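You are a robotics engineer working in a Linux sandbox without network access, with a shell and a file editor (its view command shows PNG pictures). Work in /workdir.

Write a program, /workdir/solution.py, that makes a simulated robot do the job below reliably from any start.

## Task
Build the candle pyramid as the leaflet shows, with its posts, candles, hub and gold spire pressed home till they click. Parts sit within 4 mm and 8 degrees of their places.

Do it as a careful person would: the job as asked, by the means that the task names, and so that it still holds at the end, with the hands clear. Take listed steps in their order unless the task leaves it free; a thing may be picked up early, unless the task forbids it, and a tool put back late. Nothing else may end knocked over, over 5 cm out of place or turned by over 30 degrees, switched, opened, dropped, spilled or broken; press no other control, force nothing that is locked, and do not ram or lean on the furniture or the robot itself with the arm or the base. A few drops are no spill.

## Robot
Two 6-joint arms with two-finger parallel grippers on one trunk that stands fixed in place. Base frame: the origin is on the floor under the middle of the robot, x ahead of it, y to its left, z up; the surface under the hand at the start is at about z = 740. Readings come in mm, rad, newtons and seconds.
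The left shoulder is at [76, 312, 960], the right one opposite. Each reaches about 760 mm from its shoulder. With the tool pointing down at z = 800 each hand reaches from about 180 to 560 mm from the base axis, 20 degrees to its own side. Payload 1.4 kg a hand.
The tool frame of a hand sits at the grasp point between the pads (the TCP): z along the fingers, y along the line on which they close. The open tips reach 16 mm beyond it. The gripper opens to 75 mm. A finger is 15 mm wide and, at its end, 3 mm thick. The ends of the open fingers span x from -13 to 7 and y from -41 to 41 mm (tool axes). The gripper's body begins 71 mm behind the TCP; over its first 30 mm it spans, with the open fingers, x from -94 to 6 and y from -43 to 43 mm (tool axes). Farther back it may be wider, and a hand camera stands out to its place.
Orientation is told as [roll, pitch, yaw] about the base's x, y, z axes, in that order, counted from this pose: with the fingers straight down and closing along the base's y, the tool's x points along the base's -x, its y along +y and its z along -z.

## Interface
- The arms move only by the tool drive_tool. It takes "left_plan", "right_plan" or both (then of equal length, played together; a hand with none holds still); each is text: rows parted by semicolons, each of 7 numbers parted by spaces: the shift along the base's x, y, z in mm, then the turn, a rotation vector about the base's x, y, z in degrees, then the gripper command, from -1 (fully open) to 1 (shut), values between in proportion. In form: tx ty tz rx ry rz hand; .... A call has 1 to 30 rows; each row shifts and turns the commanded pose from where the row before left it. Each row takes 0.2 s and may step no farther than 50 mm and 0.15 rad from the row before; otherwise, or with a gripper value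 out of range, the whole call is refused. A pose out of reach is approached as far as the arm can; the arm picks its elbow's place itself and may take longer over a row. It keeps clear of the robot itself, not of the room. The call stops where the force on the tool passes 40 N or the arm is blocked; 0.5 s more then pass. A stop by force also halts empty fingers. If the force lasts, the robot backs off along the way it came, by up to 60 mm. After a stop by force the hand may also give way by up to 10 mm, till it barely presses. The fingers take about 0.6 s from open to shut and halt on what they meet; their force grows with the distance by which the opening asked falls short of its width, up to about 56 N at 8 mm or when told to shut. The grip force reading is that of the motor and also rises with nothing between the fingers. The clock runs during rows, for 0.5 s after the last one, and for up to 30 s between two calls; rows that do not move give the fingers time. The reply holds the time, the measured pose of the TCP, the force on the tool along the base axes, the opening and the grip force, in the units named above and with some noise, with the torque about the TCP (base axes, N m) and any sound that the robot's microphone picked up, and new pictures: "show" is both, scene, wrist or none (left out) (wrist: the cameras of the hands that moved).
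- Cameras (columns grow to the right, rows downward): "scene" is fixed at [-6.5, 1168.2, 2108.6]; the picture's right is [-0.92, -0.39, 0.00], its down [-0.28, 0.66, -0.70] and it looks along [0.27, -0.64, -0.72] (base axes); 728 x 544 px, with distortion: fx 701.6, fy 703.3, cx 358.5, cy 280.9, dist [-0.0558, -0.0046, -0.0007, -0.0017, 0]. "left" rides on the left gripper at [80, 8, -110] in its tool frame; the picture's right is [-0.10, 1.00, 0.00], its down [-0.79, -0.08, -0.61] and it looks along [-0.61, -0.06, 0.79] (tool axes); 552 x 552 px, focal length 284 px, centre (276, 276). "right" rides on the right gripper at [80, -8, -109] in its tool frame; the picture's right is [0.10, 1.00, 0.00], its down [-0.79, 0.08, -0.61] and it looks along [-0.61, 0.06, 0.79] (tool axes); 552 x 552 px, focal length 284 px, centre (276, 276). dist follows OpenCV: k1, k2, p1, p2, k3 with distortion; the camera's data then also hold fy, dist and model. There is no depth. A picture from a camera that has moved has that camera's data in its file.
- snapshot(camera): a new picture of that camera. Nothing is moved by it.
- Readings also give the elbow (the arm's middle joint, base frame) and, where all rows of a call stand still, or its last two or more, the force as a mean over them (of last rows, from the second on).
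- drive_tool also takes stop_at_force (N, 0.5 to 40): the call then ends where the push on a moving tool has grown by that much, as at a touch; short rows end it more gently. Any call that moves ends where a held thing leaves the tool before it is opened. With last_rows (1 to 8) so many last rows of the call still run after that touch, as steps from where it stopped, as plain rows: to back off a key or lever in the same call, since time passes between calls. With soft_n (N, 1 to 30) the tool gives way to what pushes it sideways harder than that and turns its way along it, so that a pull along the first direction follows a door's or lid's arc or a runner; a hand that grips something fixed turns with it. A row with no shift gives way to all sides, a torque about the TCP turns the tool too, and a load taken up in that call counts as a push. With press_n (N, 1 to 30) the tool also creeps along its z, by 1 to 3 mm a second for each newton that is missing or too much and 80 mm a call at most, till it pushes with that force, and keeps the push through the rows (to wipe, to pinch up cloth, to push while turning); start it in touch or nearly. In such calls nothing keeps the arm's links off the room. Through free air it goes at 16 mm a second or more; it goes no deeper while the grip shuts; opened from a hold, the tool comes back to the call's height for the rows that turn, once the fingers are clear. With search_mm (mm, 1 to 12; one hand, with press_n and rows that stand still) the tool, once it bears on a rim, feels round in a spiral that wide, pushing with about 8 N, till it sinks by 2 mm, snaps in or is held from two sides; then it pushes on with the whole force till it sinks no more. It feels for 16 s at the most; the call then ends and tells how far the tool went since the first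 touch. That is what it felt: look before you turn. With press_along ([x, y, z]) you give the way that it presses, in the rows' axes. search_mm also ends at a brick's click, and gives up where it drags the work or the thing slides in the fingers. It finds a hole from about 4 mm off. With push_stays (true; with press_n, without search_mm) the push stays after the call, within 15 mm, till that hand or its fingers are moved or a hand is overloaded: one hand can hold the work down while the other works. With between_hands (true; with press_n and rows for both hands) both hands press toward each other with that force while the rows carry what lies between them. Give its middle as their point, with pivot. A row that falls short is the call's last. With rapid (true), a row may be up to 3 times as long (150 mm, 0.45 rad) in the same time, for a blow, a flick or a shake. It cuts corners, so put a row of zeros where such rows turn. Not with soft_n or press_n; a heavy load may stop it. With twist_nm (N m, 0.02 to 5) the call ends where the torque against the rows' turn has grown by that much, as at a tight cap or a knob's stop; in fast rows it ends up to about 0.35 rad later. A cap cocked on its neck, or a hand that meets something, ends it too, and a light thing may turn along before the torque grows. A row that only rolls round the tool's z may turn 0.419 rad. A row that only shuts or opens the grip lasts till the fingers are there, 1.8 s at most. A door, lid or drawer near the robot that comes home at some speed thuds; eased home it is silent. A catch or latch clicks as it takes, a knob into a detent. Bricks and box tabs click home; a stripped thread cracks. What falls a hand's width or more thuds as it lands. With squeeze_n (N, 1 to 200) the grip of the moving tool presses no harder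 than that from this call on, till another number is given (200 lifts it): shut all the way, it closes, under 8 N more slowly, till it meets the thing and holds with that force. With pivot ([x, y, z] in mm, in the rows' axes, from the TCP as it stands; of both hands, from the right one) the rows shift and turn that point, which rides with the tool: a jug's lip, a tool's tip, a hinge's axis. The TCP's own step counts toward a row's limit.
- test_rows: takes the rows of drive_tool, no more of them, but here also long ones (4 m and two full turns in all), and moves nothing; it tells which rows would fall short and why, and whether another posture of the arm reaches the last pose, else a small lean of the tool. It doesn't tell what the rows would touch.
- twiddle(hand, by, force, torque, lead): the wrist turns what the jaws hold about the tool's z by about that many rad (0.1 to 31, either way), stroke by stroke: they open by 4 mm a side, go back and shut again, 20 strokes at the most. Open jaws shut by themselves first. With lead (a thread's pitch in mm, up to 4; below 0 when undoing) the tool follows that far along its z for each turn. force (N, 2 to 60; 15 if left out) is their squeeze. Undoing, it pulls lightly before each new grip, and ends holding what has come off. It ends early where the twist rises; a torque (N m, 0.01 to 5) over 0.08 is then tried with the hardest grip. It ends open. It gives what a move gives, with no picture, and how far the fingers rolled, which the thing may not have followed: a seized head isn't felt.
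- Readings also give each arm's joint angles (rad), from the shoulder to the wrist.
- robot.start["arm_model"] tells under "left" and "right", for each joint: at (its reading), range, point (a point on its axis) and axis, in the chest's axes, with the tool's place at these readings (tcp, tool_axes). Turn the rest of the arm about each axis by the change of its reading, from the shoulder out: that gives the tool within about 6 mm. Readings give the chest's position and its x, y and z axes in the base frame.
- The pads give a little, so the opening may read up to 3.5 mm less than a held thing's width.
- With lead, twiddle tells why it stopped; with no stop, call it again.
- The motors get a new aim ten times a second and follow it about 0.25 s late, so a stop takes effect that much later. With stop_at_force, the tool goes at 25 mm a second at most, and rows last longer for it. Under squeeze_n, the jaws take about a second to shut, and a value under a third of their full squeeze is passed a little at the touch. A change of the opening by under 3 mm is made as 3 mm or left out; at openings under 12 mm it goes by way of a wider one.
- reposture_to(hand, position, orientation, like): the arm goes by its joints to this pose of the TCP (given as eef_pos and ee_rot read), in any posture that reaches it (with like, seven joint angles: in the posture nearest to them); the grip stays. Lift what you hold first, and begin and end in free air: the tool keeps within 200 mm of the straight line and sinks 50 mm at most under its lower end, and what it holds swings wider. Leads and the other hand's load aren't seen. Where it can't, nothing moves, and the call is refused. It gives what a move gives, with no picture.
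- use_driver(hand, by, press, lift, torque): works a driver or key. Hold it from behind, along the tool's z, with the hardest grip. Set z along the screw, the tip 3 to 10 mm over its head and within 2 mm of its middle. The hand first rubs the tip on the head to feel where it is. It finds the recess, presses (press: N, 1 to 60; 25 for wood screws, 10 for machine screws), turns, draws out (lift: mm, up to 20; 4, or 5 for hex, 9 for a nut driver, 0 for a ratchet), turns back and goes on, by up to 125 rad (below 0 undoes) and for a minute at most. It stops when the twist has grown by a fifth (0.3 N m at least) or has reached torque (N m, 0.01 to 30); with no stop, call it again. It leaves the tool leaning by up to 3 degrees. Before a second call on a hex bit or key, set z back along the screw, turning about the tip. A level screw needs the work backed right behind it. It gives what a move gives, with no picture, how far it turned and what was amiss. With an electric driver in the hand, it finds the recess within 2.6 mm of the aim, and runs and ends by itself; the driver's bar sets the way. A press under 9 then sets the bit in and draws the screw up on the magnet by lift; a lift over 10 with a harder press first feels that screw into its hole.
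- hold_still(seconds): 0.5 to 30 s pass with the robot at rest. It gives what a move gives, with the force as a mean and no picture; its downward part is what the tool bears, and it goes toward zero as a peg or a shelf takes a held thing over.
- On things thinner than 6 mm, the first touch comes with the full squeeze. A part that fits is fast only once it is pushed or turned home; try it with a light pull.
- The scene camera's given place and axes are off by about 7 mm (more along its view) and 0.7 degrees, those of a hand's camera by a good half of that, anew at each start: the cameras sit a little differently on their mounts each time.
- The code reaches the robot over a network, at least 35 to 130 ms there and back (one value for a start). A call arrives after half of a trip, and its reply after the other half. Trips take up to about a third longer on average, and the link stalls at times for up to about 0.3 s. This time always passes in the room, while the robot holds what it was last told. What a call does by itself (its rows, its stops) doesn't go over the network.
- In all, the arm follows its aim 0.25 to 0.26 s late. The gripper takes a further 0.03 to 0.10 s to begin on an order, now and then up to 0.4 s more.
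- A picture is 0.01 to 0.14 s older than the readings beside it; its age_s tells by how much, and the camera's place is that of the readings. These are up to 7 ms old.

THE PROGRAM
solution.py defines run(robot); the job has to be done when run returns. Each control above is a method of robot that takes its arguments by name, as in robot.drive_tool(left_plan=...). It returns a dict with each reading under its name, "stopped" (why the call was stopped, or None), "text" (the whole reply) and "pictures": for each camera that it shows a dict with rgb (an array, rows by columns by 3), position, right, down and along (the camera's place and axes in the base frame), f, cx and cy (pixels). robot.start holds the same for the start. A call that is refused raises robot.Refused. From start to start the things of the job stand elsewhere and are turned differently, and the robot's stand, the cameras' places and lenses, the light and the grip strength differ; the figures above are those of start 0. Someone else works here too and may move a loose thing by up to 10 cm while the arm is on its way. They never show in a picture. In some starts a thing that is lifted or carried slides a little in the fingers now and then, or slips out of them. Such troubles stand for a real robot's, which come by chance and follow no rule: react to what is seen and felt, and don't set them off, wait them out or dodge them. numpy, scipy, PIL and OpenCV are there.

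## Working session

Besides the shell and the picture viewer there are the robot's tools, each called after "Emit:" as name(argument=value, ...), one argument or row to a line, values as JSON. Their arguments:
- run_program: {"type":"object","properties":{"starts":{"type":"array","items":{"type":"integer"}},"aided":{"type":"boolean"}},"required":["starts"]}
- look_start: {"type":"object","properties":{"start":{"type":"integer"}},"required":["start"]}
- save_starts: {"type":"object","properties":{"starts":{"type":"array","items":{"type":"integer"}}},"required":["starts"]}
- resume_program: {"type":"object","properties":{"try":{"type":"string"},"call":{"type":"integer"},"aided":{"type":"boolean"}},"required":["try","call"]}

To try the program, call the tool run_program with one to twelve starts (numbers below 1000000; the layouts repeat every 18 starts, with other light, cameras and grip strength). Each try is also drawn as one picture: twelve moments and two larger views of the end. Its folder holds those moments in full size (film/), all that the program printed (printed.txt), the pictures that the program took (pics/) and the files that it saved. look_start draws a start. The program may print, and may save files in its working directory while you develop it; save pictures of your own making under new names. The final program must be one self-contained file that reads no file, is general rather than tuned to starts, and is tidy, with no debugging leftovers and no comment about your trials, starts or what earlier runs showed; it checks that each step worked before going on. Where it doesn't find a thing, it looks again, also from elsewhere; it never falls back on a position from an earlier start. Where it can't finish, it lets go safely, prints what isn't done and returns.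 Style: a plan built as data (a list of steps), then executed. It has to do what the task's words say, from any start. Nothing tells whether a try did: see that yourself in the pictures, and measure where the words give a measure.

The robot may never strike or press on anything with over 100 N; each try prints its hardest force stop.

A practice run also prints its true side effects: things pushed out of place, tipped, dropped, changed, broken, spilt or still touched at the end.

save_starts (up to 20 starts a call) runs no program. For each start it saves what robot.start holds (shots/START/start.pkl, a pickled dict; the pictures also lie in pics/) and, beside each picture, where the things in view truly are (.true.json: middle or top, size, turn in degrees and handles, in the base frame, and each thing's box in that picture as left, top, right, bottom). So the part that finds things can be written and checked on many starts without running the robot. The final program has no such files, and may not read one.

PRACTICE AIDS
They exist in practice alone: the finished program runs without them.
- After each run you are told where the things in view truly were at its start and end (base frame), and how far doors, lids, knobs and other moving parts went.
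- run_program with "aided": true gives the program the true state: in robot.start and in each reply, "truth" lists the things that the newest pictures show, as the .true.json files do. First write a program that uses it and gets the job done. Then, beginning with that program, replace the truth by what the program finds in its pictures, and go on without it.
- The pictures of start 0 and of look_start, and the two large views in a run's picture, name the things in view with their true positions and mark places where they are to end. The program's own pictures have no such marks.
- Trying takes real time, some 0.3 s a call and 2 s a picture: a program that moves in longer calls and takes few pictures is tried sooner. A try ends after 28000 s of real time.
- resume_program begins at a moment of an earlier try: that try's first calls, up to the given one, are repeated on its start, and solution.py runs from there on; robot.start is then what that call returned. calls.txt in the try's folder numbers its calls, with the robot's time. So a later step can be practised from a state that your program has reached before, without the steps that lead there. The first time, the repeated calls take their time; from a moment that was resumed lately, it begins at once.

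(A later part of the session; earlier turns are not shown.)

View /workdir/tmp/m0.png

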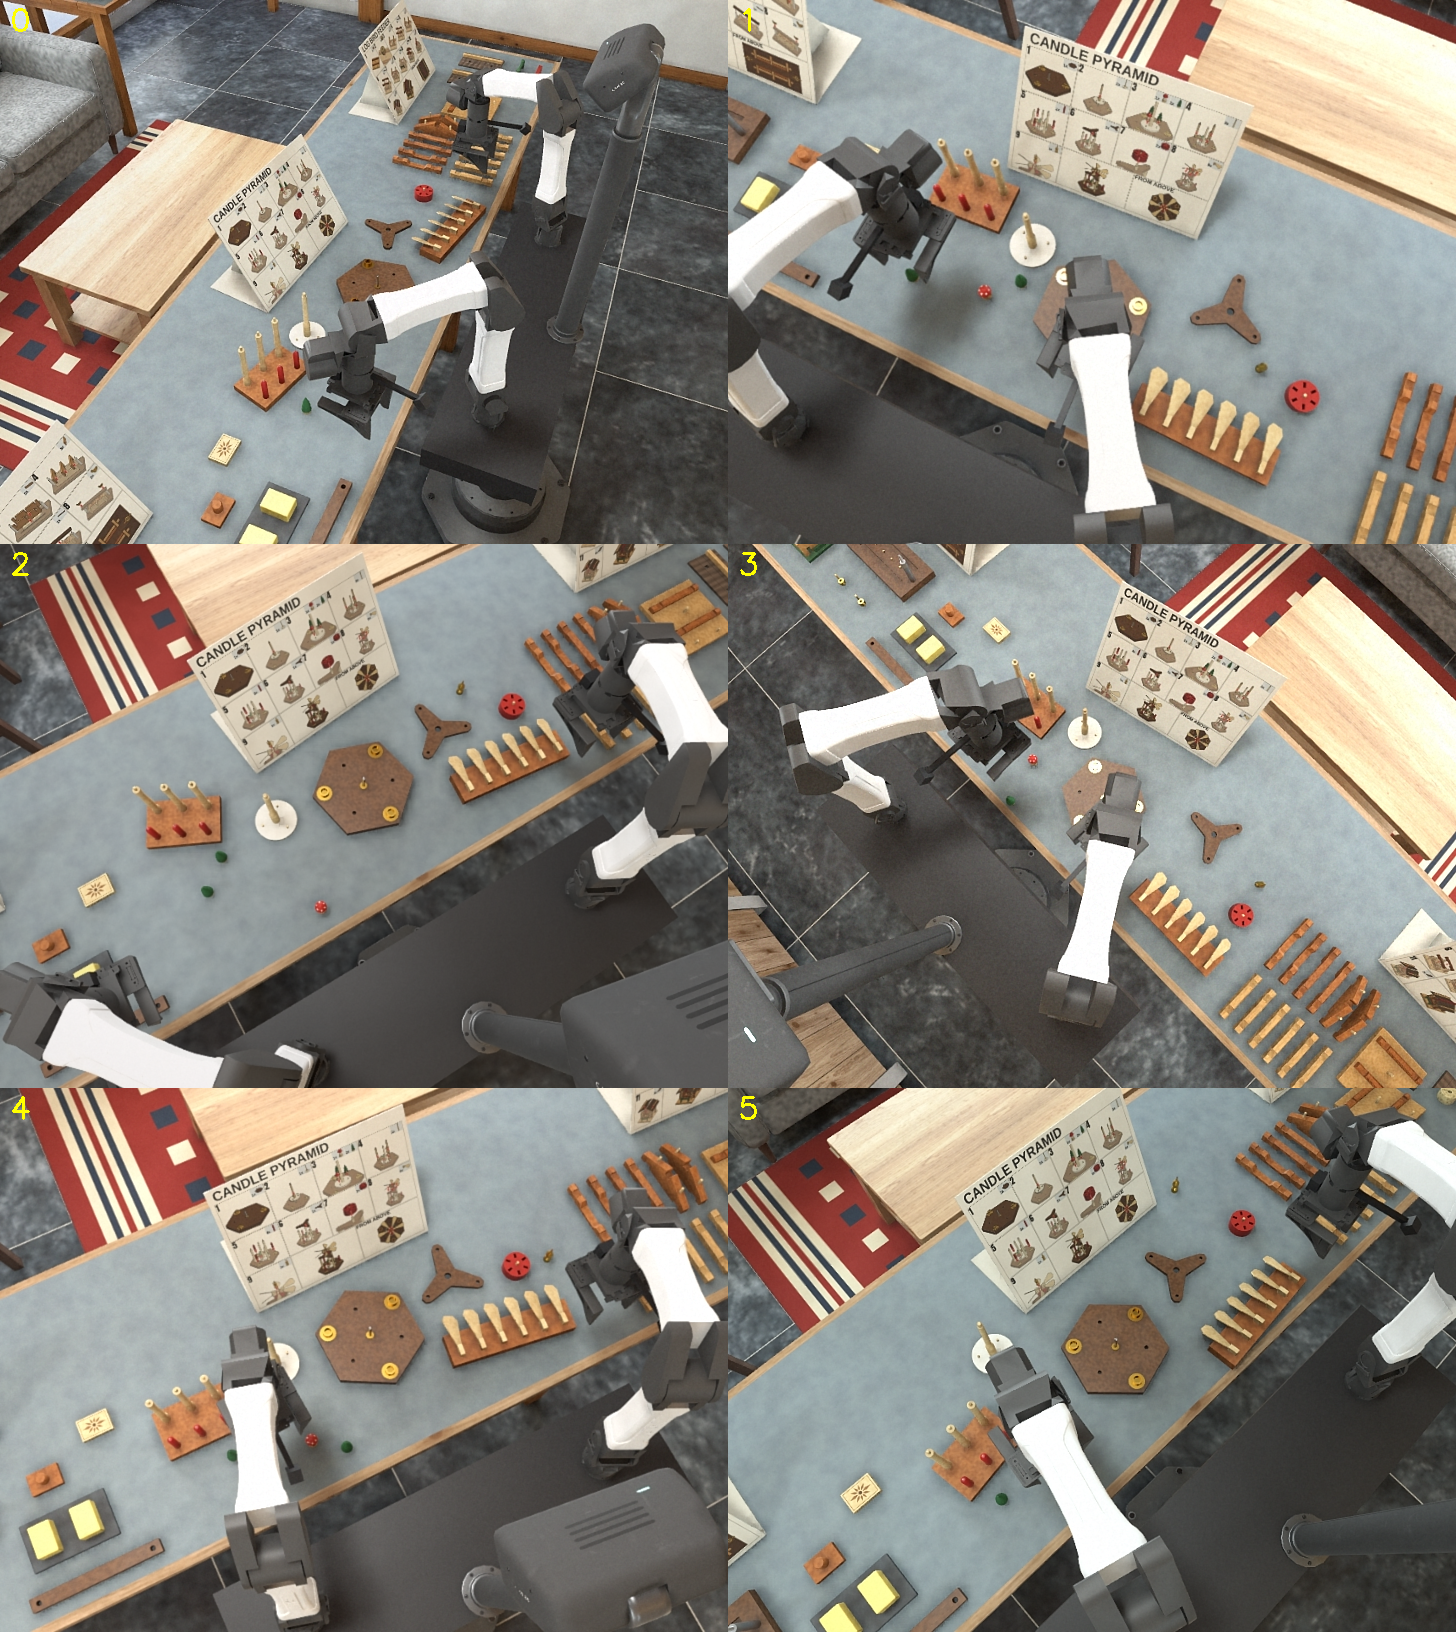

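View /workdir/tmp/m1.png

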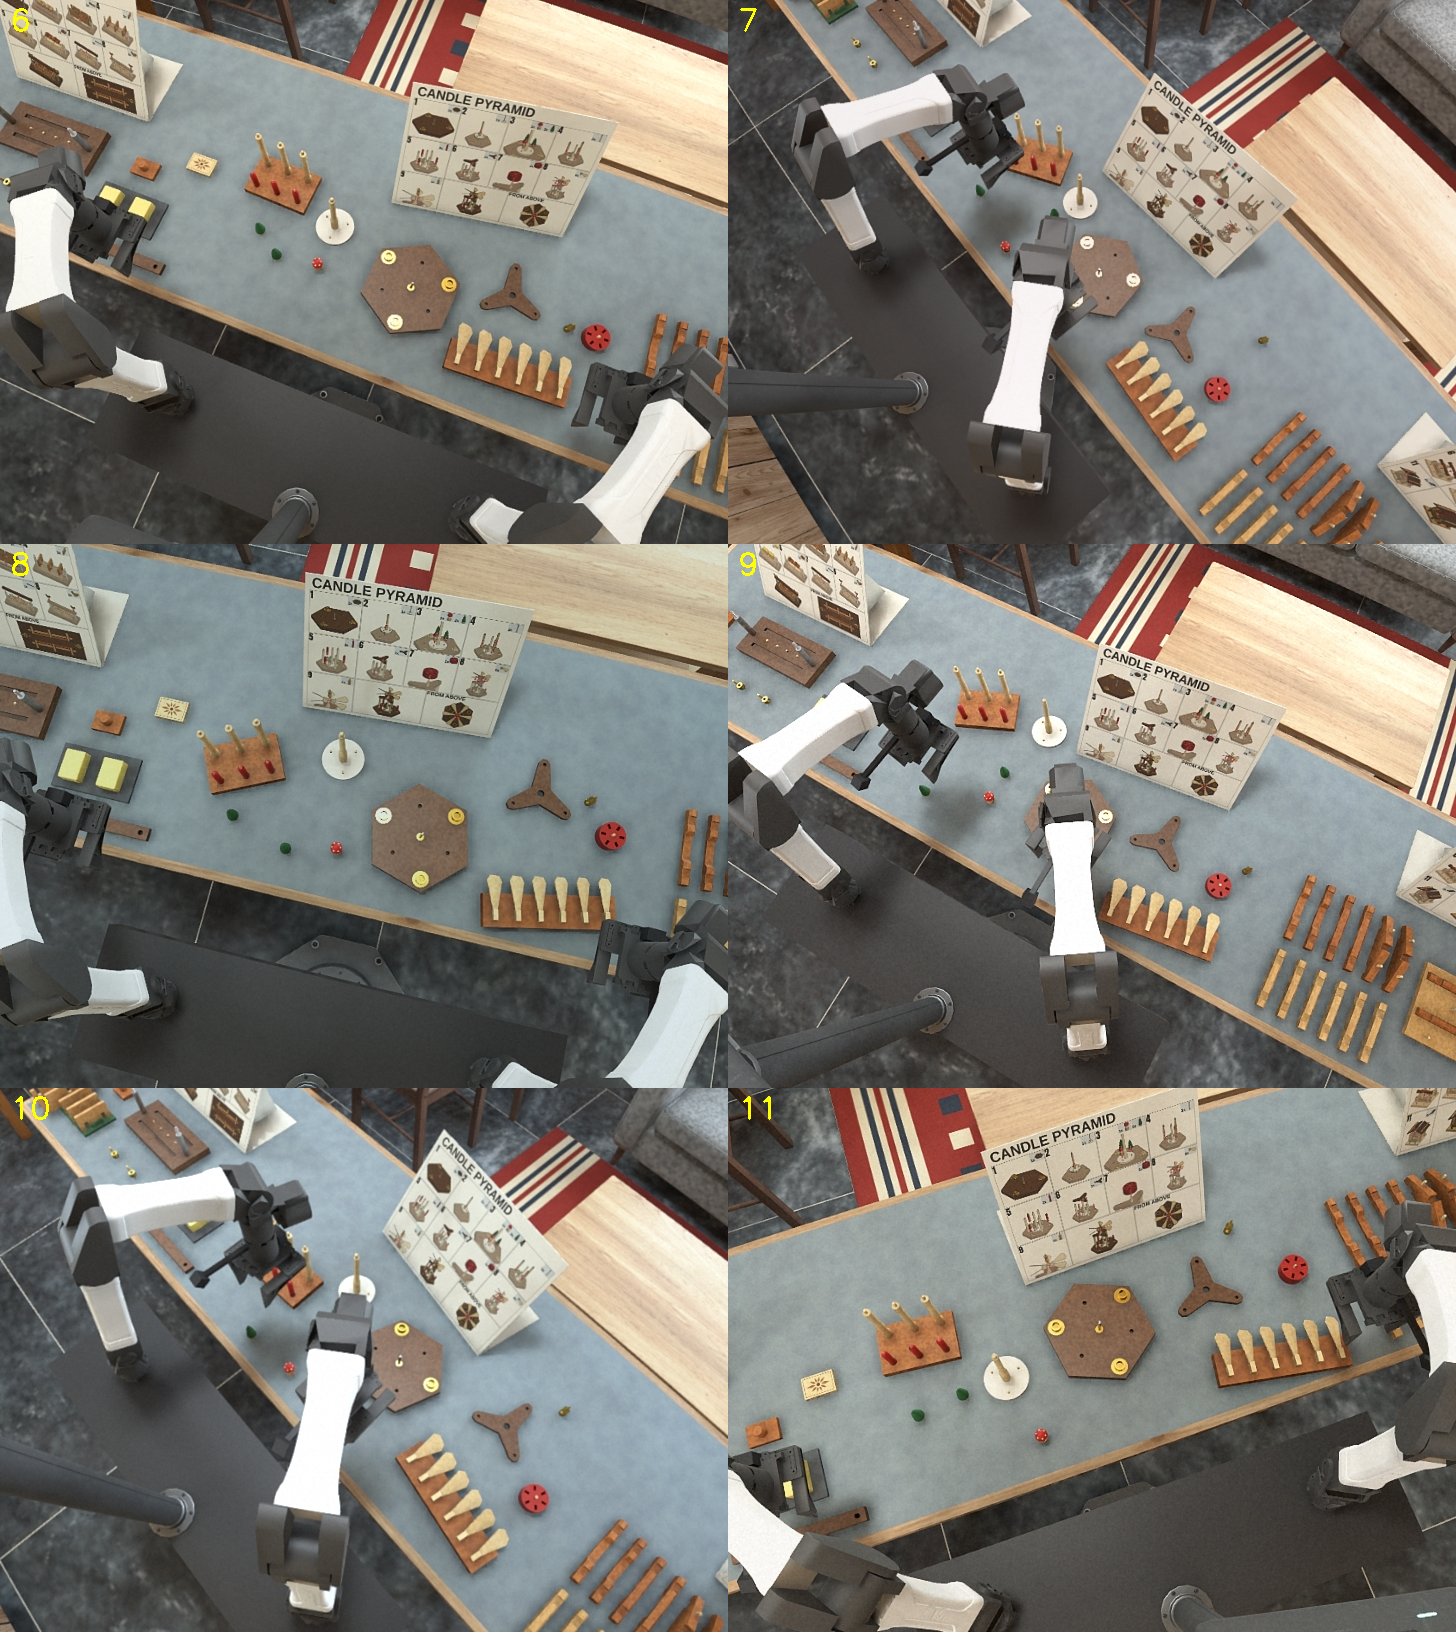

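View /workdir/tmp/m2.png

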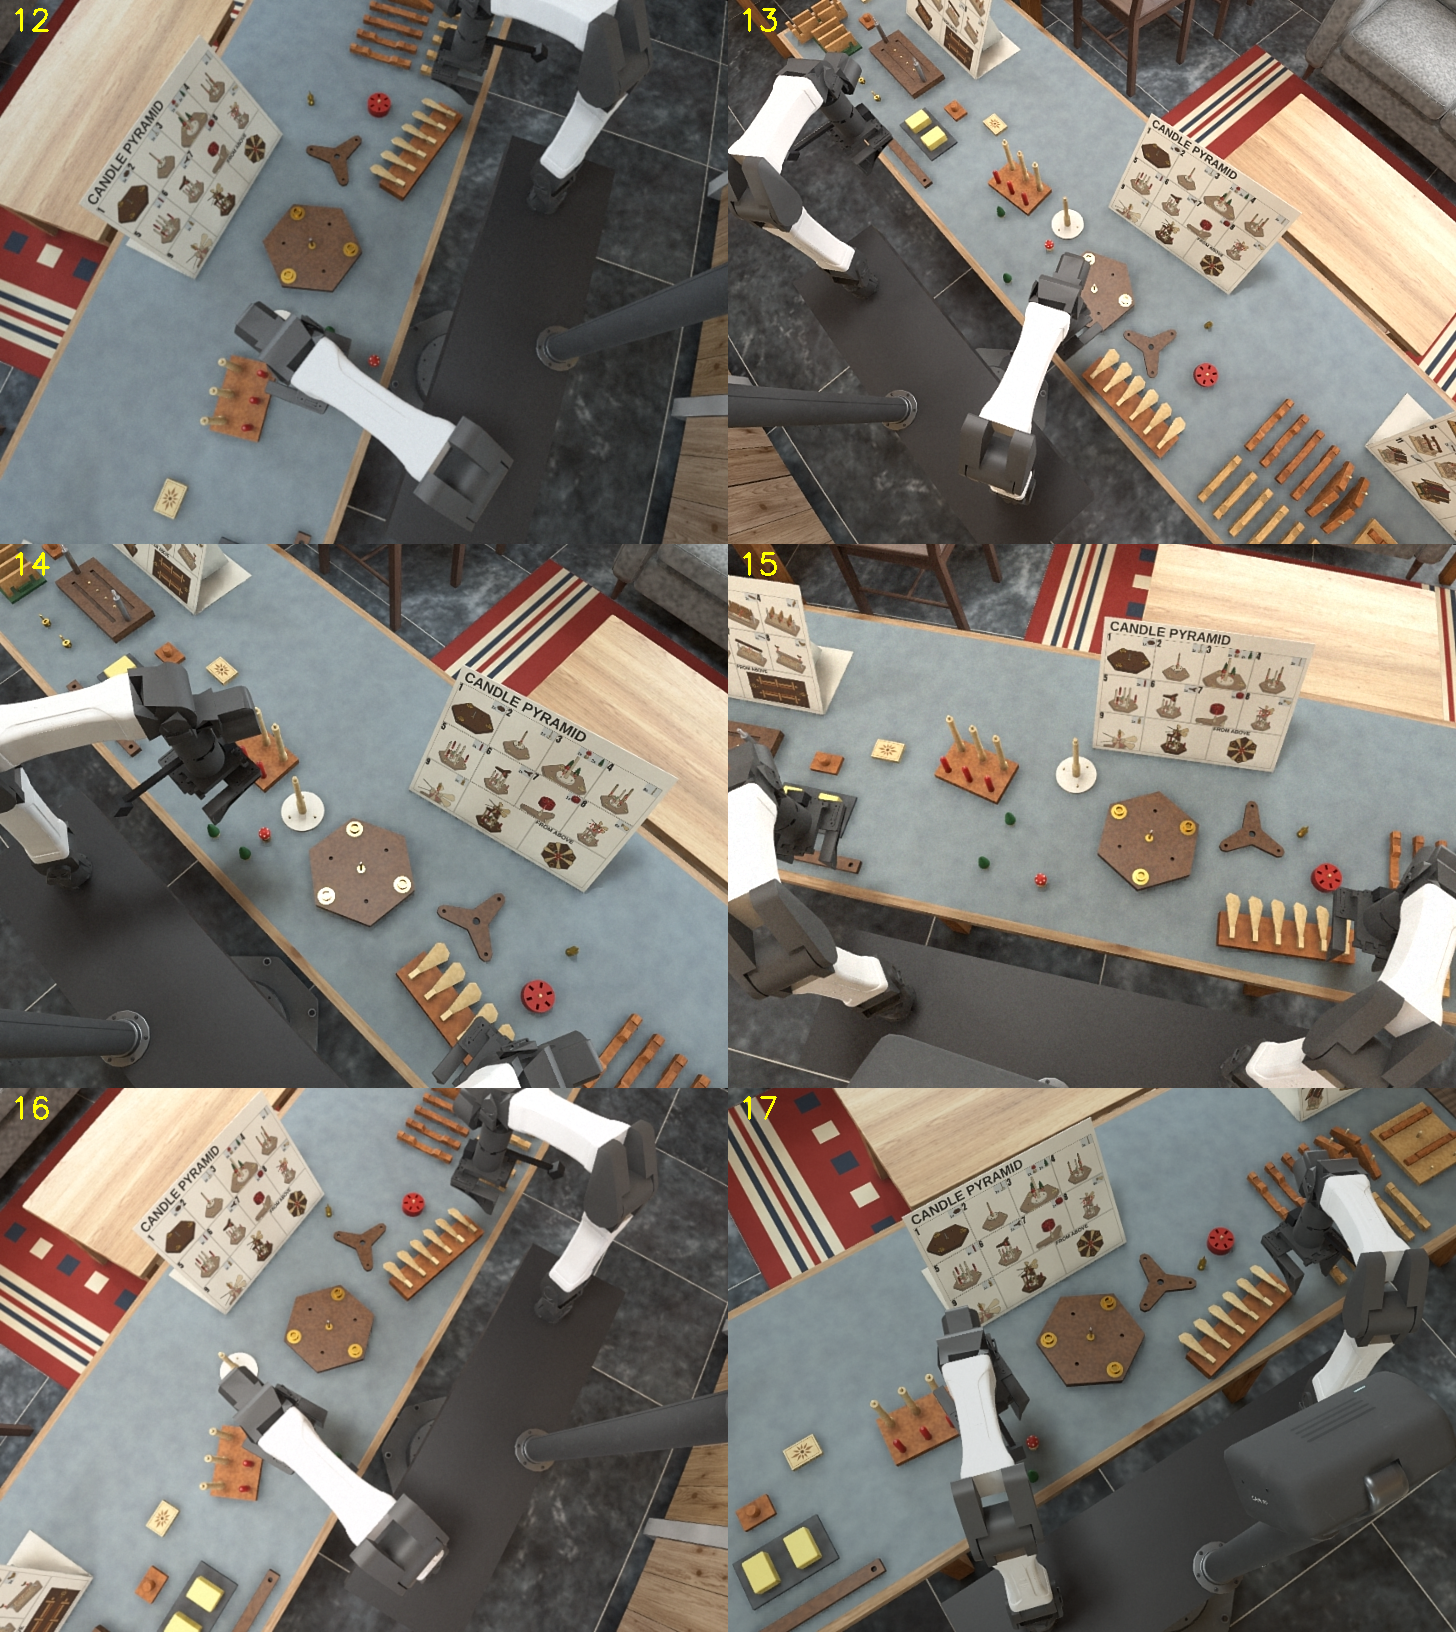

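```bash
cd /workdir; cat > solution.py <<'E'
import numpy as np, pickle, time, os
from scipy.spatial.transform import Rotation as Rot
R0=np.diag([-1.,1,-1])
def rot(r,p,y): return Rot.from_euler('xyz',[r,p,y],degrees=True).as_matrix()@R0
class B:
    def __init__(s,robot):
        s.r=robot; s.last=robot.start; s.g={'left':-1,'right':-1}; s.log=[]
    def pose(s,h):
        return np.array(s.last[h+'_eef_pos']),Rot.from_euler('xyz',s.last[h+'_ee_rot']).as_matrix()@R0
    def go(s,h,p,R,show=None):
        p0,Rr=s.pose(h)
        d=np.array(p)-p0; w=Rot.from_matrix(R@Rr.T).as_rotvec()
        n=int(max(np.linalg.norm(d)/35,np.linalg.norm(w)/0.13))+1
        row=' '.join('%.3f'%v for v in [*(d/n),*np.degrees(w/n),s.g[h]])
        kw={h+'_plan':';'.join([row]*n)}
        if show: kw['show']=show
        t=time.time()
        s.last=s.r.drive_tool(**kw)
        print(h,p,'->',s.last[h+'_eef_pos'],np.degrees(s.last[h+'_ee_rot']).round(1),s.last['stopped'],s.last[h+'_ft_force'],round(time.time()-t,2))
        s.log.append(s.last)
def run(robot):
    b=B(robot)
    print(os.getcwd(),os.listdir('.'))
    print([ (k) for k in robot.start])
    b.go('right',[330,-330,1050],rot(0,0,0),'wrist')
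    print(b.last['text'])
    b.go('right',[450,-60,1000],rot(0,-35,0),'wrist')
    b.go('right',[560,-60,960],rot(0,-55,0),'wrist')
    b.go('right',[640,-140,980],rot(0,-55,0),'wrist')
    b.go('right',[640,-140,920],rot(0,-55,0),'wrist')
    b.go('right',[640,-20,920],rot(0,-55,0),'wrist')
    b.go('right',[640,-20,990],rot(0,-55,0),'wrist')
    b.go('right',[480,-60,950],rot(0,-20,0),'wrist')
    b.go('right',[520,-60,860],rot(0,0,0),'wrist')
    b.go('right',[520,-290,900],rot(0,0,0),'wrist')
    b.go('right',[600,-290,820],rot(0,0,0),'wrist')
    b.go('right',[600,-440,830],rot(0,0,0),'wrist')
    b.go('right',[440,-380,840],rot(0,0,0),'wrist')
    b.go('right',[330,-380,1000],rot(0,0,0))
    b.go('left',[450,300,1000],rot(0,0,0),'wrist')
    b.go('left',[560,330,960],rot(0,0,0),'wrist')
    b.go('left',[560,150,960],rot(0,0,0),'wrist')
    b.go('left',[330,150,960],rot(0,0,0))
    b.go('left',[330,150,830],rot(0,0,0),'wrist')
    b.go('left',[330,300,1000],rot(0,0,0),'scene')
    print(robot.test_rows(left_plan='300 0 0 0 0 0 -1; 100 0 0 0 0 0 -1'))
    pickle.dump(b.log,open('log.pkl','wb'))
E
```

```text
(no output)
```

Emit:
run_program(
  starts=[2],
  aided=true,
)

```text
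start 2: the program ran to its end; ended at 29 s after 21 calls; force stops 0; side effects: none; picture: runs/003_start2/film.png
truly, at the start (base frame, mm): pyramid base middle [492.0, -67.0, 772.0], turned -79.0 degrees; turntable middle [525.0, 136.0, 821.0], turned -64.0 degrees; little fir middle [456.0, 335.0, 767.0], turned -94.0 degrees; little fir middle [509.0, 276.0, 767.0], turned -64.0 degrees; little toadstool middle [306.0, 146.0, 760.0], turned -76.0 degrees; crown plate middle [546.0, -291.0, 745.0], turned -84.0 degrees; fan vane middle [402.0, -269.0, 766.0], turned -6.0 degrees; fan vane middle [398.0, -315.0, 766.0], turned -6.0 degrees; fan vane middle [393.0, -361.0, 766.0], turned -6.0 degrees; fan vane middle [388.0, -407.0, 766.0], turned -6.0 degrees; fan vane middle [384.0, -452.0, 766.0], turned -6.0 degrees; fan vane middle [379.0, -498.0, 766.0], turned -6.0 degrees; turned post middle [672.0, 350.0, 821.0], turned -115.0 degrees; red candle middle [617.0, 375.0, 781.0], turned -115.0 degrees; turned post middle [649.0, 300.0, 821.0], turned -115.0 degrees; red candle middle [594.0, 325.0, 781.0], turned -115.0 degrees
truly, at the end (base frame, mm): pyramid base middle [492.0, -67.0, 772.0], turned -79.0 degrees; turntable middle [525.0, 136.0, 821.0], turned -64.0 degrees; little fir middle [456.0, 335.0, 767.0], turned -94.0 degrees; little toadstool middle [306.0, 146.0, 760.0], turned -76.0 degrees; crown plate middle [546.0, -291.0, 745.0], turned -84.0 degrees; fan vane middle [402.0, -269.0, 766.0], turned -6.0 degrees; fan vane middle [398.0, -315.0, 766.0], turned -6.0 degrees; fan vane middle [393.0, -361.0, 766.0], turned -6.0 degrees; fan vane middle [388.0, -407.0, 766.0], turned -6.0 degrees; fan vane middle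 [384.0, -452.0, 766.0], turned -6.0 degrees; fan vane middle [379.0, -498.0, 766.0], turned -6.0 degrees; turned post middle [672.0, 350.0, 821.0], turned -115.0 degrees; red candle middle [617.0, 375.0, 781.0], turned -115.0 degrees; turned post middle [649.0, 300.0, 821.0], turned -115.0 degrees; turned post middle [625.0, 250.0, 821.0], turned -115.0 degrees; red candle middle [571.0, 275.0, 781.0], turned -115.0 degrees
ar posture reaches the last pose from here)', 'left hand would fall short': 'row 1, 2 (row 1: joint 4 at its end (1 is at the shoulder); short by 199.0 mm and 0.0 rad; no clear posture reaches the last pose from here)', 'truth': [{'name': 'pyramid base', 'centre': [492.0, -67.0, 772.0], 'size': [199.0, 230.0, 64.0], 'yaw': -79.0, 'tilt': 0, 'foot_top_z': [740.0, 804.0]}, {'name': 'turntable', 'centre': [525.0, 136.0, 821.0], 'size': [92.0, 92.0, 162.0], 'yaw': -64.0, 'tilt': 0, 'foot_top_z': [740.0, 902.0]}, {'name': 'little fir', 'centre': [456.0, 335.0, 767.0], 'size': [24.0, 24.0, 54.0], 'yaw': -94.0, 'tilt': 0, 'foot_top_z': [740.0, 794.0]}, {'name': 'little toadstool', 'centre': [306.0, 146.0, 760.0], 'size': [25.0, 25.0, 41.0], 'yaw': -76.0, 'tilt': 0, 'foot_top_z': [740.0, 781.0]}, {'name': 'crown plate', 'centre': [546.0, -291.0, 745.0], 'size': [142.0, 124.0, 10.0], 'yaw': -84.0, 'tilt': 0, 'foot_top_z': [740.0, 750.0]}, {'name': 'fan vane', 'centre': [402.0, -269.0, 766.0], 'size': [91.0, 36.0, 40.0], 'yaw': -6.0, 'tilt': 3, 'foot_top_z': [744.0, 789.0]}, {'name': 'fan vane', 'centre': [398.0, -315.0, 766.0], 'size': [91.0, 36.0, 40.0], 'yaw': -6.0, 'tilt': 3, 'foot_top_z': [744.0, 788.0]}, {'name': 'fan vane', 'centre': [393.0, -361.0, 766.0], 'size': [91.0, 36.0, 40.0], 'yaw': -6.0, 'tilt': 3, 'foot_top_z': [744.0, 788.0]}, {'name': 'fan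 vane', 'centre': [388.0, -407.0, 766.0], 'size': [91.0, 36.0, 40.0], 'yaw': -6.0, 'tilt': 3, 'foot_top_z': [744.0, 789.0]}, {'name': 'fan vane', 'centre': [384.0, -452.0, 766.0], 'size': [91.0, 36.0, 40.0], 'yaw': -6.0, 'tilt': 3, 'foot_top_z': [744.0, 789.0]}, {'name': 'fan vane', 'centre': [379.0, -498.0, 766.0], 'size': [91.0, 36.0, 40.0], 'yaw': -6.0, 'tilt': 3, 'foot_top_z': [744.0, 789.0]}, {'name': 'turned post', 'centre': [672.0, 350.0, 821.0], 'size': [18.0, 18.0, 147.0], 'yaw': -115.0, 'tilt': 0, 'foot_top_z': [748.0, 895.0]}, {'name': 'red candle', 'centre': [617.0, 375.0, 781.0], 'size': [14.0, 14.0, 70.0], 'yaw': -115.0, 'tilt': 0, 'foot_top_z': [746.0, 816.0]}, {'name': 'turned post', 'centre': [649.0, 300.0, 821.0], 'size': [18.0, 18.0, 147.0], 'yaw': -115.0, 'tilt': 0, 'foot_top_z': [748.0, 895.0]}, {'name': 'turned post', 'centre': [625.0, 250.0, 821.0], 'size': [18.0, 18.0, 147.0], 'yaw': -115.0, 'tilt': 0, 'foot_top_z': [748.0, 895.0]}, {'name': 'red candle', 'centre': [571.0, 275.0, 781.0], 'size': [14.0, 14.0, 70.0], 'yaw': -115.0, 'tilt': 0, 'foot_top_z': [746.0, 816.0]}], 'pictures': {}}
```

```bash
cd /workdir; ls -la runs/003_start2 runs/003_start2/pics; cut -c1-400 runs/003_start2/printed.txt; cut -c1-200 runs/003_start2/calls.txt | head -8
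```

```text
runs/003_start2:
total 17732
drwxr-xr-x 4 agent agent     4096 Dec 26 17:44 .
drwxr-xr-x 4 agent agent     4096 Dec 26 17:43 ..
-rw-r--r-- 1 agent agent      425 Jan  1  1970 calls.txt
drwxr-xr-x 2 agent agent     4096 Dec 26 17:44 film
-rw-r--r-- 1 agent agent  1301676 Jan  1  1970 film.png
-rw-r--r-- 1 agent agent 16818594 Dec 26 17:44 log.pkl
drwxr-xr-x 2 agent agent     4096 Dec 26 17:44 pics
-rw-r--r-- 1 agent agent     5873 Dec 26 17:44 printed.txt
-rw-r--r-- 1 agent agent     2274 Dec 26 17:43 solution.py

runs/003_start2/pics:
total 10552
drwxr-xr-x 2 agent agent   4096 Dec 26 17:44 .
drwxr-xr-x 4 agent agent   4096 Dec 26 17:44 ..
-rw-r--r-- 1 agent agent    196 Jan  1  1970 000_left.json
-rw-r--r-- 1 agent agent 528314 Jan  1  1970 000_left.png
-rw-r--r-- 1 agent agent    198 Jan  1  1970 000_right.json
-rw-r--r-- 1 agent agent 496876 Jan  1  1970 000_right.png
-rw-r--r-- 1 agent agent    277 Jan  1  1970 000_scene.json
-rw-r--r-- 1 agent agent 545998 Jan  1  1970 000_scene.png
-rw-r--r-- 1 agent agent    197 Jan  1  1970 001_right.json
-rw-r--r-- 1 agent agent 501418 Jan  1  1970 001_right.png
-rw-r--r-- 1 agent agent    196 Jan  1  1970 002_right.json
-rw-r--r-- 1 agent agent 508861 Jan  1  1970 002_right.png
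-rw-r--r-- 1 agent agent    196 Jan  1  1970 003_right.json
-rw-r--r-- 1 agent agent 513061 Jan  1  1970 003_right.png
-rw-r--r-- 1 agent agent    195 Jan  1  1970 005_right.json
-rw-r--r-- 1 agent agent 515864 Jan  1  1970 005_right.png
-rw-r--r-- 1 agent agent    197 Jan  1  1970 006_right.json
-rw-r--r-- 1 agent agent 510955 Jan  1  1970 006_right.png
-rw-r--r-- 1 agent agent    195 Jan  1  1970 007_right.json
-rw-r--r-- 1 agent agent 513507 Jan  1  1970 007_right.png
-rw-r--r-- 1 agent agent    194 Jan  1  1970 008_right.json
-rw-r--r-- 1 agent agent 512093 Jan  1  1970 008_right.png
-rw-r--r-- 1 agent agent    196 Jan  1  1970 010_right.json
-rw-r--r-- 1 agent agent 496787 Jan  1  1970 010_right.png
-rw-r--r-- 1 agent agent    197 Jan  1  1970 011_right.json
-rw-r--r-- 1 agent agent 482443 Jan  1  1970 011_right.png
-rw-r--r-- 1 agent agent    197 Jan  1  1970 012_right.json
-rw-r--r-- 1 agent agent 481901 Jan  1  1970 012_right.png
-rw-r--r-- 1 agent agent    196 Jan  1  1970 013_right.json
-rw-r--r-- 1 agent agent 479377 Jan  1  1970 013_right.png
-rw-r--r-- 1 agent agent    194 Jan  1  1970 015_right.json
-rw-r--r-- 1 agent agent 481641 Jan  1  1970 015_right.png
-rw-r--r-- 1 agent agent    196 Jan  1  1970 016_right.json
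-rw-r--r-- 1 agent agent 482327 Jan  1  1970 016_right.png
-rw-r--r-- 1 agent agent    196 Jan  1  1970 018_left.json
-rw-r--r-- 1 agent agent 523469 Jan  1  1970 018_left.png
-rw-r--r-- 1 agent agent    197 Jan  1  1970 020_left.json
-rw-r--r-- 1 agent agent 519855 Jan  1  1970 020_left.png
-rw-r--r-- 1 agent agent    197 Jan  1  1970 021_left.json
-rw-r--r-- 1 agent agent 519315 Jan  1  1970 021_left.png
-rw-r--r-- 1 agent agent    197 Jan  1  1970 023_left.json
-rw-r--r-- 1 agent agent 506498 Jan  1  1970 023_left.png
-rw-r--r-- 1 agent agent    277 Jan  1  1970 024_scene.json
-rw-r--r-- 1 agent agent 552489 Jan  1  1970 024_scene.png
/workdir/runs/003_start2 ['.link', 'solution.py', 'printed.txt', 'pics']
['stopped', 'text', 'time', 'left_eef_pos', 'left_ee_rot', 'left_ft_force', 'left_moment', 'left_finger_gap', 'left_gripper_force', 'left_joint angles', 'left_elbow', 'right_eef_pos', 'right_ee_rot', 'right_ft_force', 'right_moment', 'right_finger_gap', 'right_gripper_force', 'right_joint angles', 'right_elbow', 'chest position', 'chest axes', 'truth', 'pictures', 'arm_model']
right [330, -330, 1050] -> [315.7, -360.6, 1031.1] [-0.5 -0.4  0. ] None [-2.3, 0.1, -1.1] 2.96
time: 1.4
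left_eef_pos: [247.8, 479.9, 1015.6]
left_ee_rot: [0.014, 0.007, 0.007]
left_ft_force: [0.2, -0.8, 0.2]
left_moment: [0.02, -0.03, 0.0]
left_finger_gap: 75.0
left_gripper_force: 0.1
left_joint angles: [-0.653, 0.087, 0.0, 1.593, 1.457, 1.587, -0.644]
left_elbow: [94.0, 326.0, 1223.2]
right_eef_pos: [315.7, -360.6, 1031.1]
right_ee_rot: [-0.009, -0.007, 0.0]
right_ft_force: [-2.3, 0.1, -1.1]
right_moment: [0.0, -0.04, 0.01]
right_finger_gap: 75.0
right_gripper_force: 0.0
right_joint angles: [-0.195, 0.14, 0.0, 1.47, 1.524, 1.578, -0.197]
right_elbow: [115.9, -311.1, 1220.9]
right hand out of reach, approached as far as the arm can: row 4 (row 4: joint 4 at its end (1 is at the shoulder); short by 6.0 mm and 0.0 rad)
right joints allow a turn about the tool's z of: [2.269, -1.92]
chest position: [-0.1, 0.1, 960.1]
chest axes: [[1.0, 0.0, 0.0], [0.0, 1.0, 0.0], [0.0, 0.0, 1.0]]
right [450, -60, 1000] -> [447.3, -59.0, 1002.2] [  0.3 -34.2   0.6] None [-2.3, -2.5, -0.8] 6.2
right [560, -60, 960] -> [562.7, -50.9, 968.8] [  2.1 -55.8  -2. ] None [-0.9, 0.6, -0.3] 3.24
right [640, -140, 980] -> [639.1, -144.8, 975.6] [ -1.  -55.2   0.2] None [-4.2, -1.1, -1.0] 3.99
right [640, -140, 920] -> [644.4, -141.2, 925.3] [ -0.3 -55.6   0. ] None [-1.4, -0.7, 0.2] 2.51
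right [640, -20, 920] -> [639.7, -22.4, 916.8] [ -0.5 -54.7   1.3] None [-0.7, -0.5, -0.2] 3.0
right [640, -20, 990] -> [639.2, -20.6, 976.7] [ -0.9 -53.3   0.9] None [1.6, 0.0, 0.5] 3.34
right [480, -60, 950] -> [483.8, -58.8, 948.5] [ -0.7 -20.7  -0.5] None [-0.6, -0.3, -0.9] 3.73
right [520, -60, 860] -> [500.2, -55.3, 918.6] [  1.1 -12.6  -0.9] None [-0.6, 0.1, -0.8] 3.01
right [520, -290, 900] -> [517.0, -283.2, 894.6] [-1.  -0.7 -0.3] None [2.4, -0.9, 0.8] 3.86
right [600, -290, 820] -> [524.0, -282.9, 886.1] [-0.6 -1.3 -0.1] None [-3.2, -0.2, -1.1] 2.34
right [600, -440, 830] -> [534.4, -291.9, 881.7] [-0.6 -3.   0. ] None [-3.8, -0.1, -1.3] 3.18
right [440, -380, 840] -> [429.0, -380.5, 834.5] [ 0.1  4.2 -0.2] None [2.3, -0.3, 0.2] 3.64
right [330, -380, 1000] -> [329.0, -380.6, 997.9] [0.1 0.2 0.3] None [-1.1, 0.3, -0.2] 2.52
left [450, 300, 1000] -> [412.2, 330.0, 1002.7] [ 0.3 -0.7  0.1] None [-1.8, 0.7, -0.1] 4.26
left [560, 330, 960] -> [419.9, 329.6, 998.1] [ 0.2 -0.6  0.1] None [-0.6, -0.4, -0.5] 2.81
left [560, 150, 960] -> [433.3, 312.3, 993.2] [ 0.2 -0.9 -0.1] None [1.0, 0.1, 0.1] 2.18
left [330, 150, 960] -> [332.6, 150.0, 954.1] [0.1 0.8 0.1] None [1.1, -0.5, 0.7] 2.47
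left [330, 150, 830] -> [332.2, 149.5, 839.4] [-0.6 -0.9  0.1] None [0.3, 0.7, 0.2] 3.22
left [330, 300, 1000] -> [328.3, 299.6, 985.1] [0.3 0.8 0.1] None [-0.2, -0.4, -0.6] 4.53
{'stopped': None, 'text': 'left hand would fall short: row 1, 2 (row 1: joint 4 at its end (1 is at the shoulder); short by 199.0 mm and 0.0 rad; no clear posture reaches the last pose from here)', 'left hand would fall short': 'row 1, 2 (row 1: joint 4 at its end (1 is at the shoulder); short by 199.0 mm and 0.0 rad; no clear posture reaches the last pose from here)', 'truth': [{'name': 'pyramid 
1 1.4 s drive_tool
2 4.1 s drive_tool
3 5.5 s drive_tool
4 6.8 s drive_tool
5 7.8 s drive_tool
6 9.2 s drive_tool
7 10.7 s drive_tool
8 12.4 s drive_tool
```

```bash
cd /workdir; cat > tmp/mg.py <<'E'
import sys,cv2,numpy as np
# usage: mg.py out cols scale [crop=x0,y0,x1,y1] [flip] files...
out,cols,sc=sys.argv[1],int(sys.argv[2]),float(sys.argv[3]); a=sys.argv[4:]
crop=None;flip=False
if a[0].startswith('crop='): crop=[int(v) for v in a[0][5:].split(',')]; a=a[1:]
if a[0]=='flip': flip=True;a=a[1:]
ims=[]
for f in a:
    im=cv2.imread(f)
    if crop: im=im[crop[1]:crop[3],crop[0]:crop[2]]
    if flip: im=im[::-1,::-1]
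    im=cv2.resize(im,None,fx=sc,fy=sc,interpolation=cv2.INTER_CUBIC if sc>1 else cv2.INTER_AREA)
    cv2.putText(im,f.split('/')[-1][:-4],(4,16),0,.55,(0,255,255),1,cv2.LINE_AA); ims.append(im)
H=max(i.shape[0] for i in ims);W=max(i.shape[1] for i in ims)
ims=[np.pad(i,((0,H-i.shape[0]),(0,W-i.shape[1]),(0,0))) for i in ims]
while len(ims)%cols: ims.append(ims[0]*0)
cv2.imwrite(out,np.vstack([np.hstack(ims[i:i+cols]) for i in range(0,len(ims),cols)]))
E
P=runs/003_start2/pics; python3 tmp/mg.py tmp/a.png 3 1 flip $P/002_right.png $P/003_right.png $P/005_right.png $P/006_right.png $P/007_right.png $P/008_right.png; grep -n "stop\|short" runs/003_start2/printed.txt | cut -c1-100
```

```text
2:['stopped', 'text', 'time', 'left_eef_pos', 'left_ee_rot', 'left_ft_force', 'left_moment', 'left_f
21:right hand out of reach, approached as far as the arm can: row 4 (row 4: joint 4 at its end (1 is
44:{'stopped': None, 'text': 'left hand would fall short: row 1, 2 (row 1: joint 4 at its end (1 is 
```

View /workdir/tmp/a.png

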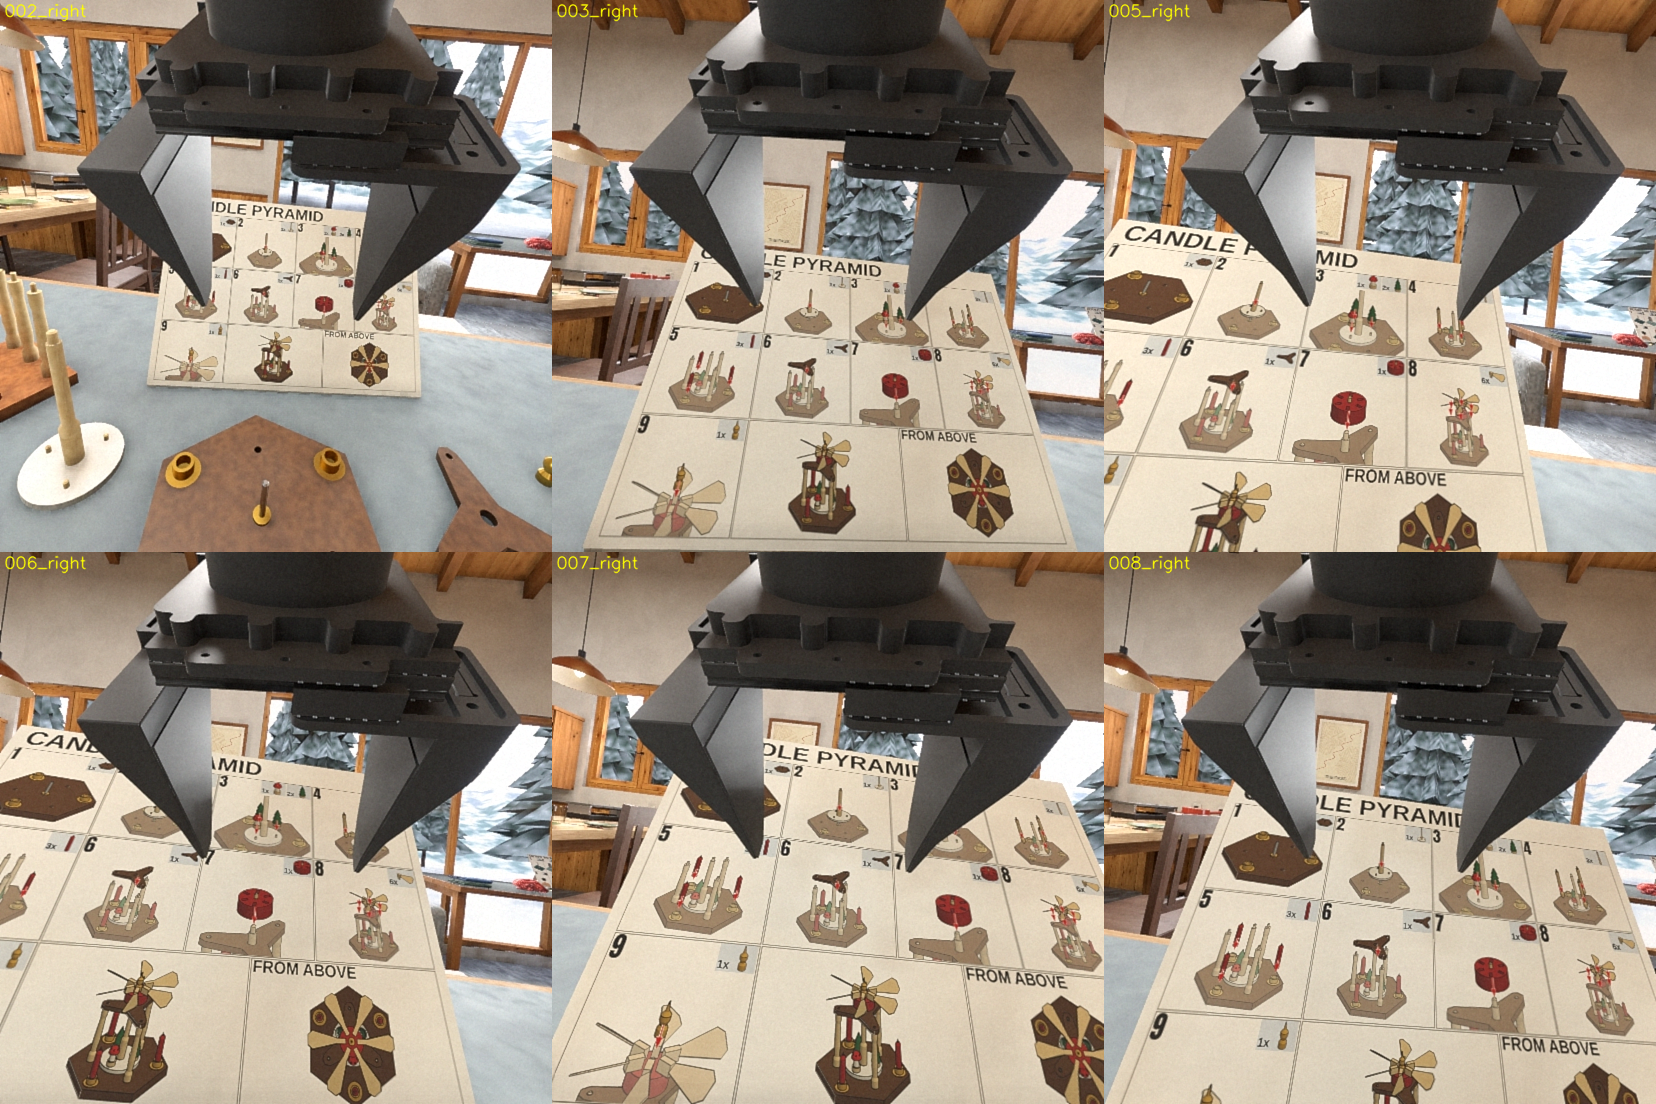

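```bash
cd /workdir; P=runs/003_start2/pics; python3 tmp/mg.py tmp/a.png 3 1 flip $P/010_right.png $P/011_right.png $P/012_right.png $P/015_right.png $P/016_right.png $P/023_left.png;  python3 tmp/mg.py tmp/b.png 1 3 crop=20,0,552,300 flip $P/006_right.png $P/007_right.png
```

```text
(no output)
```

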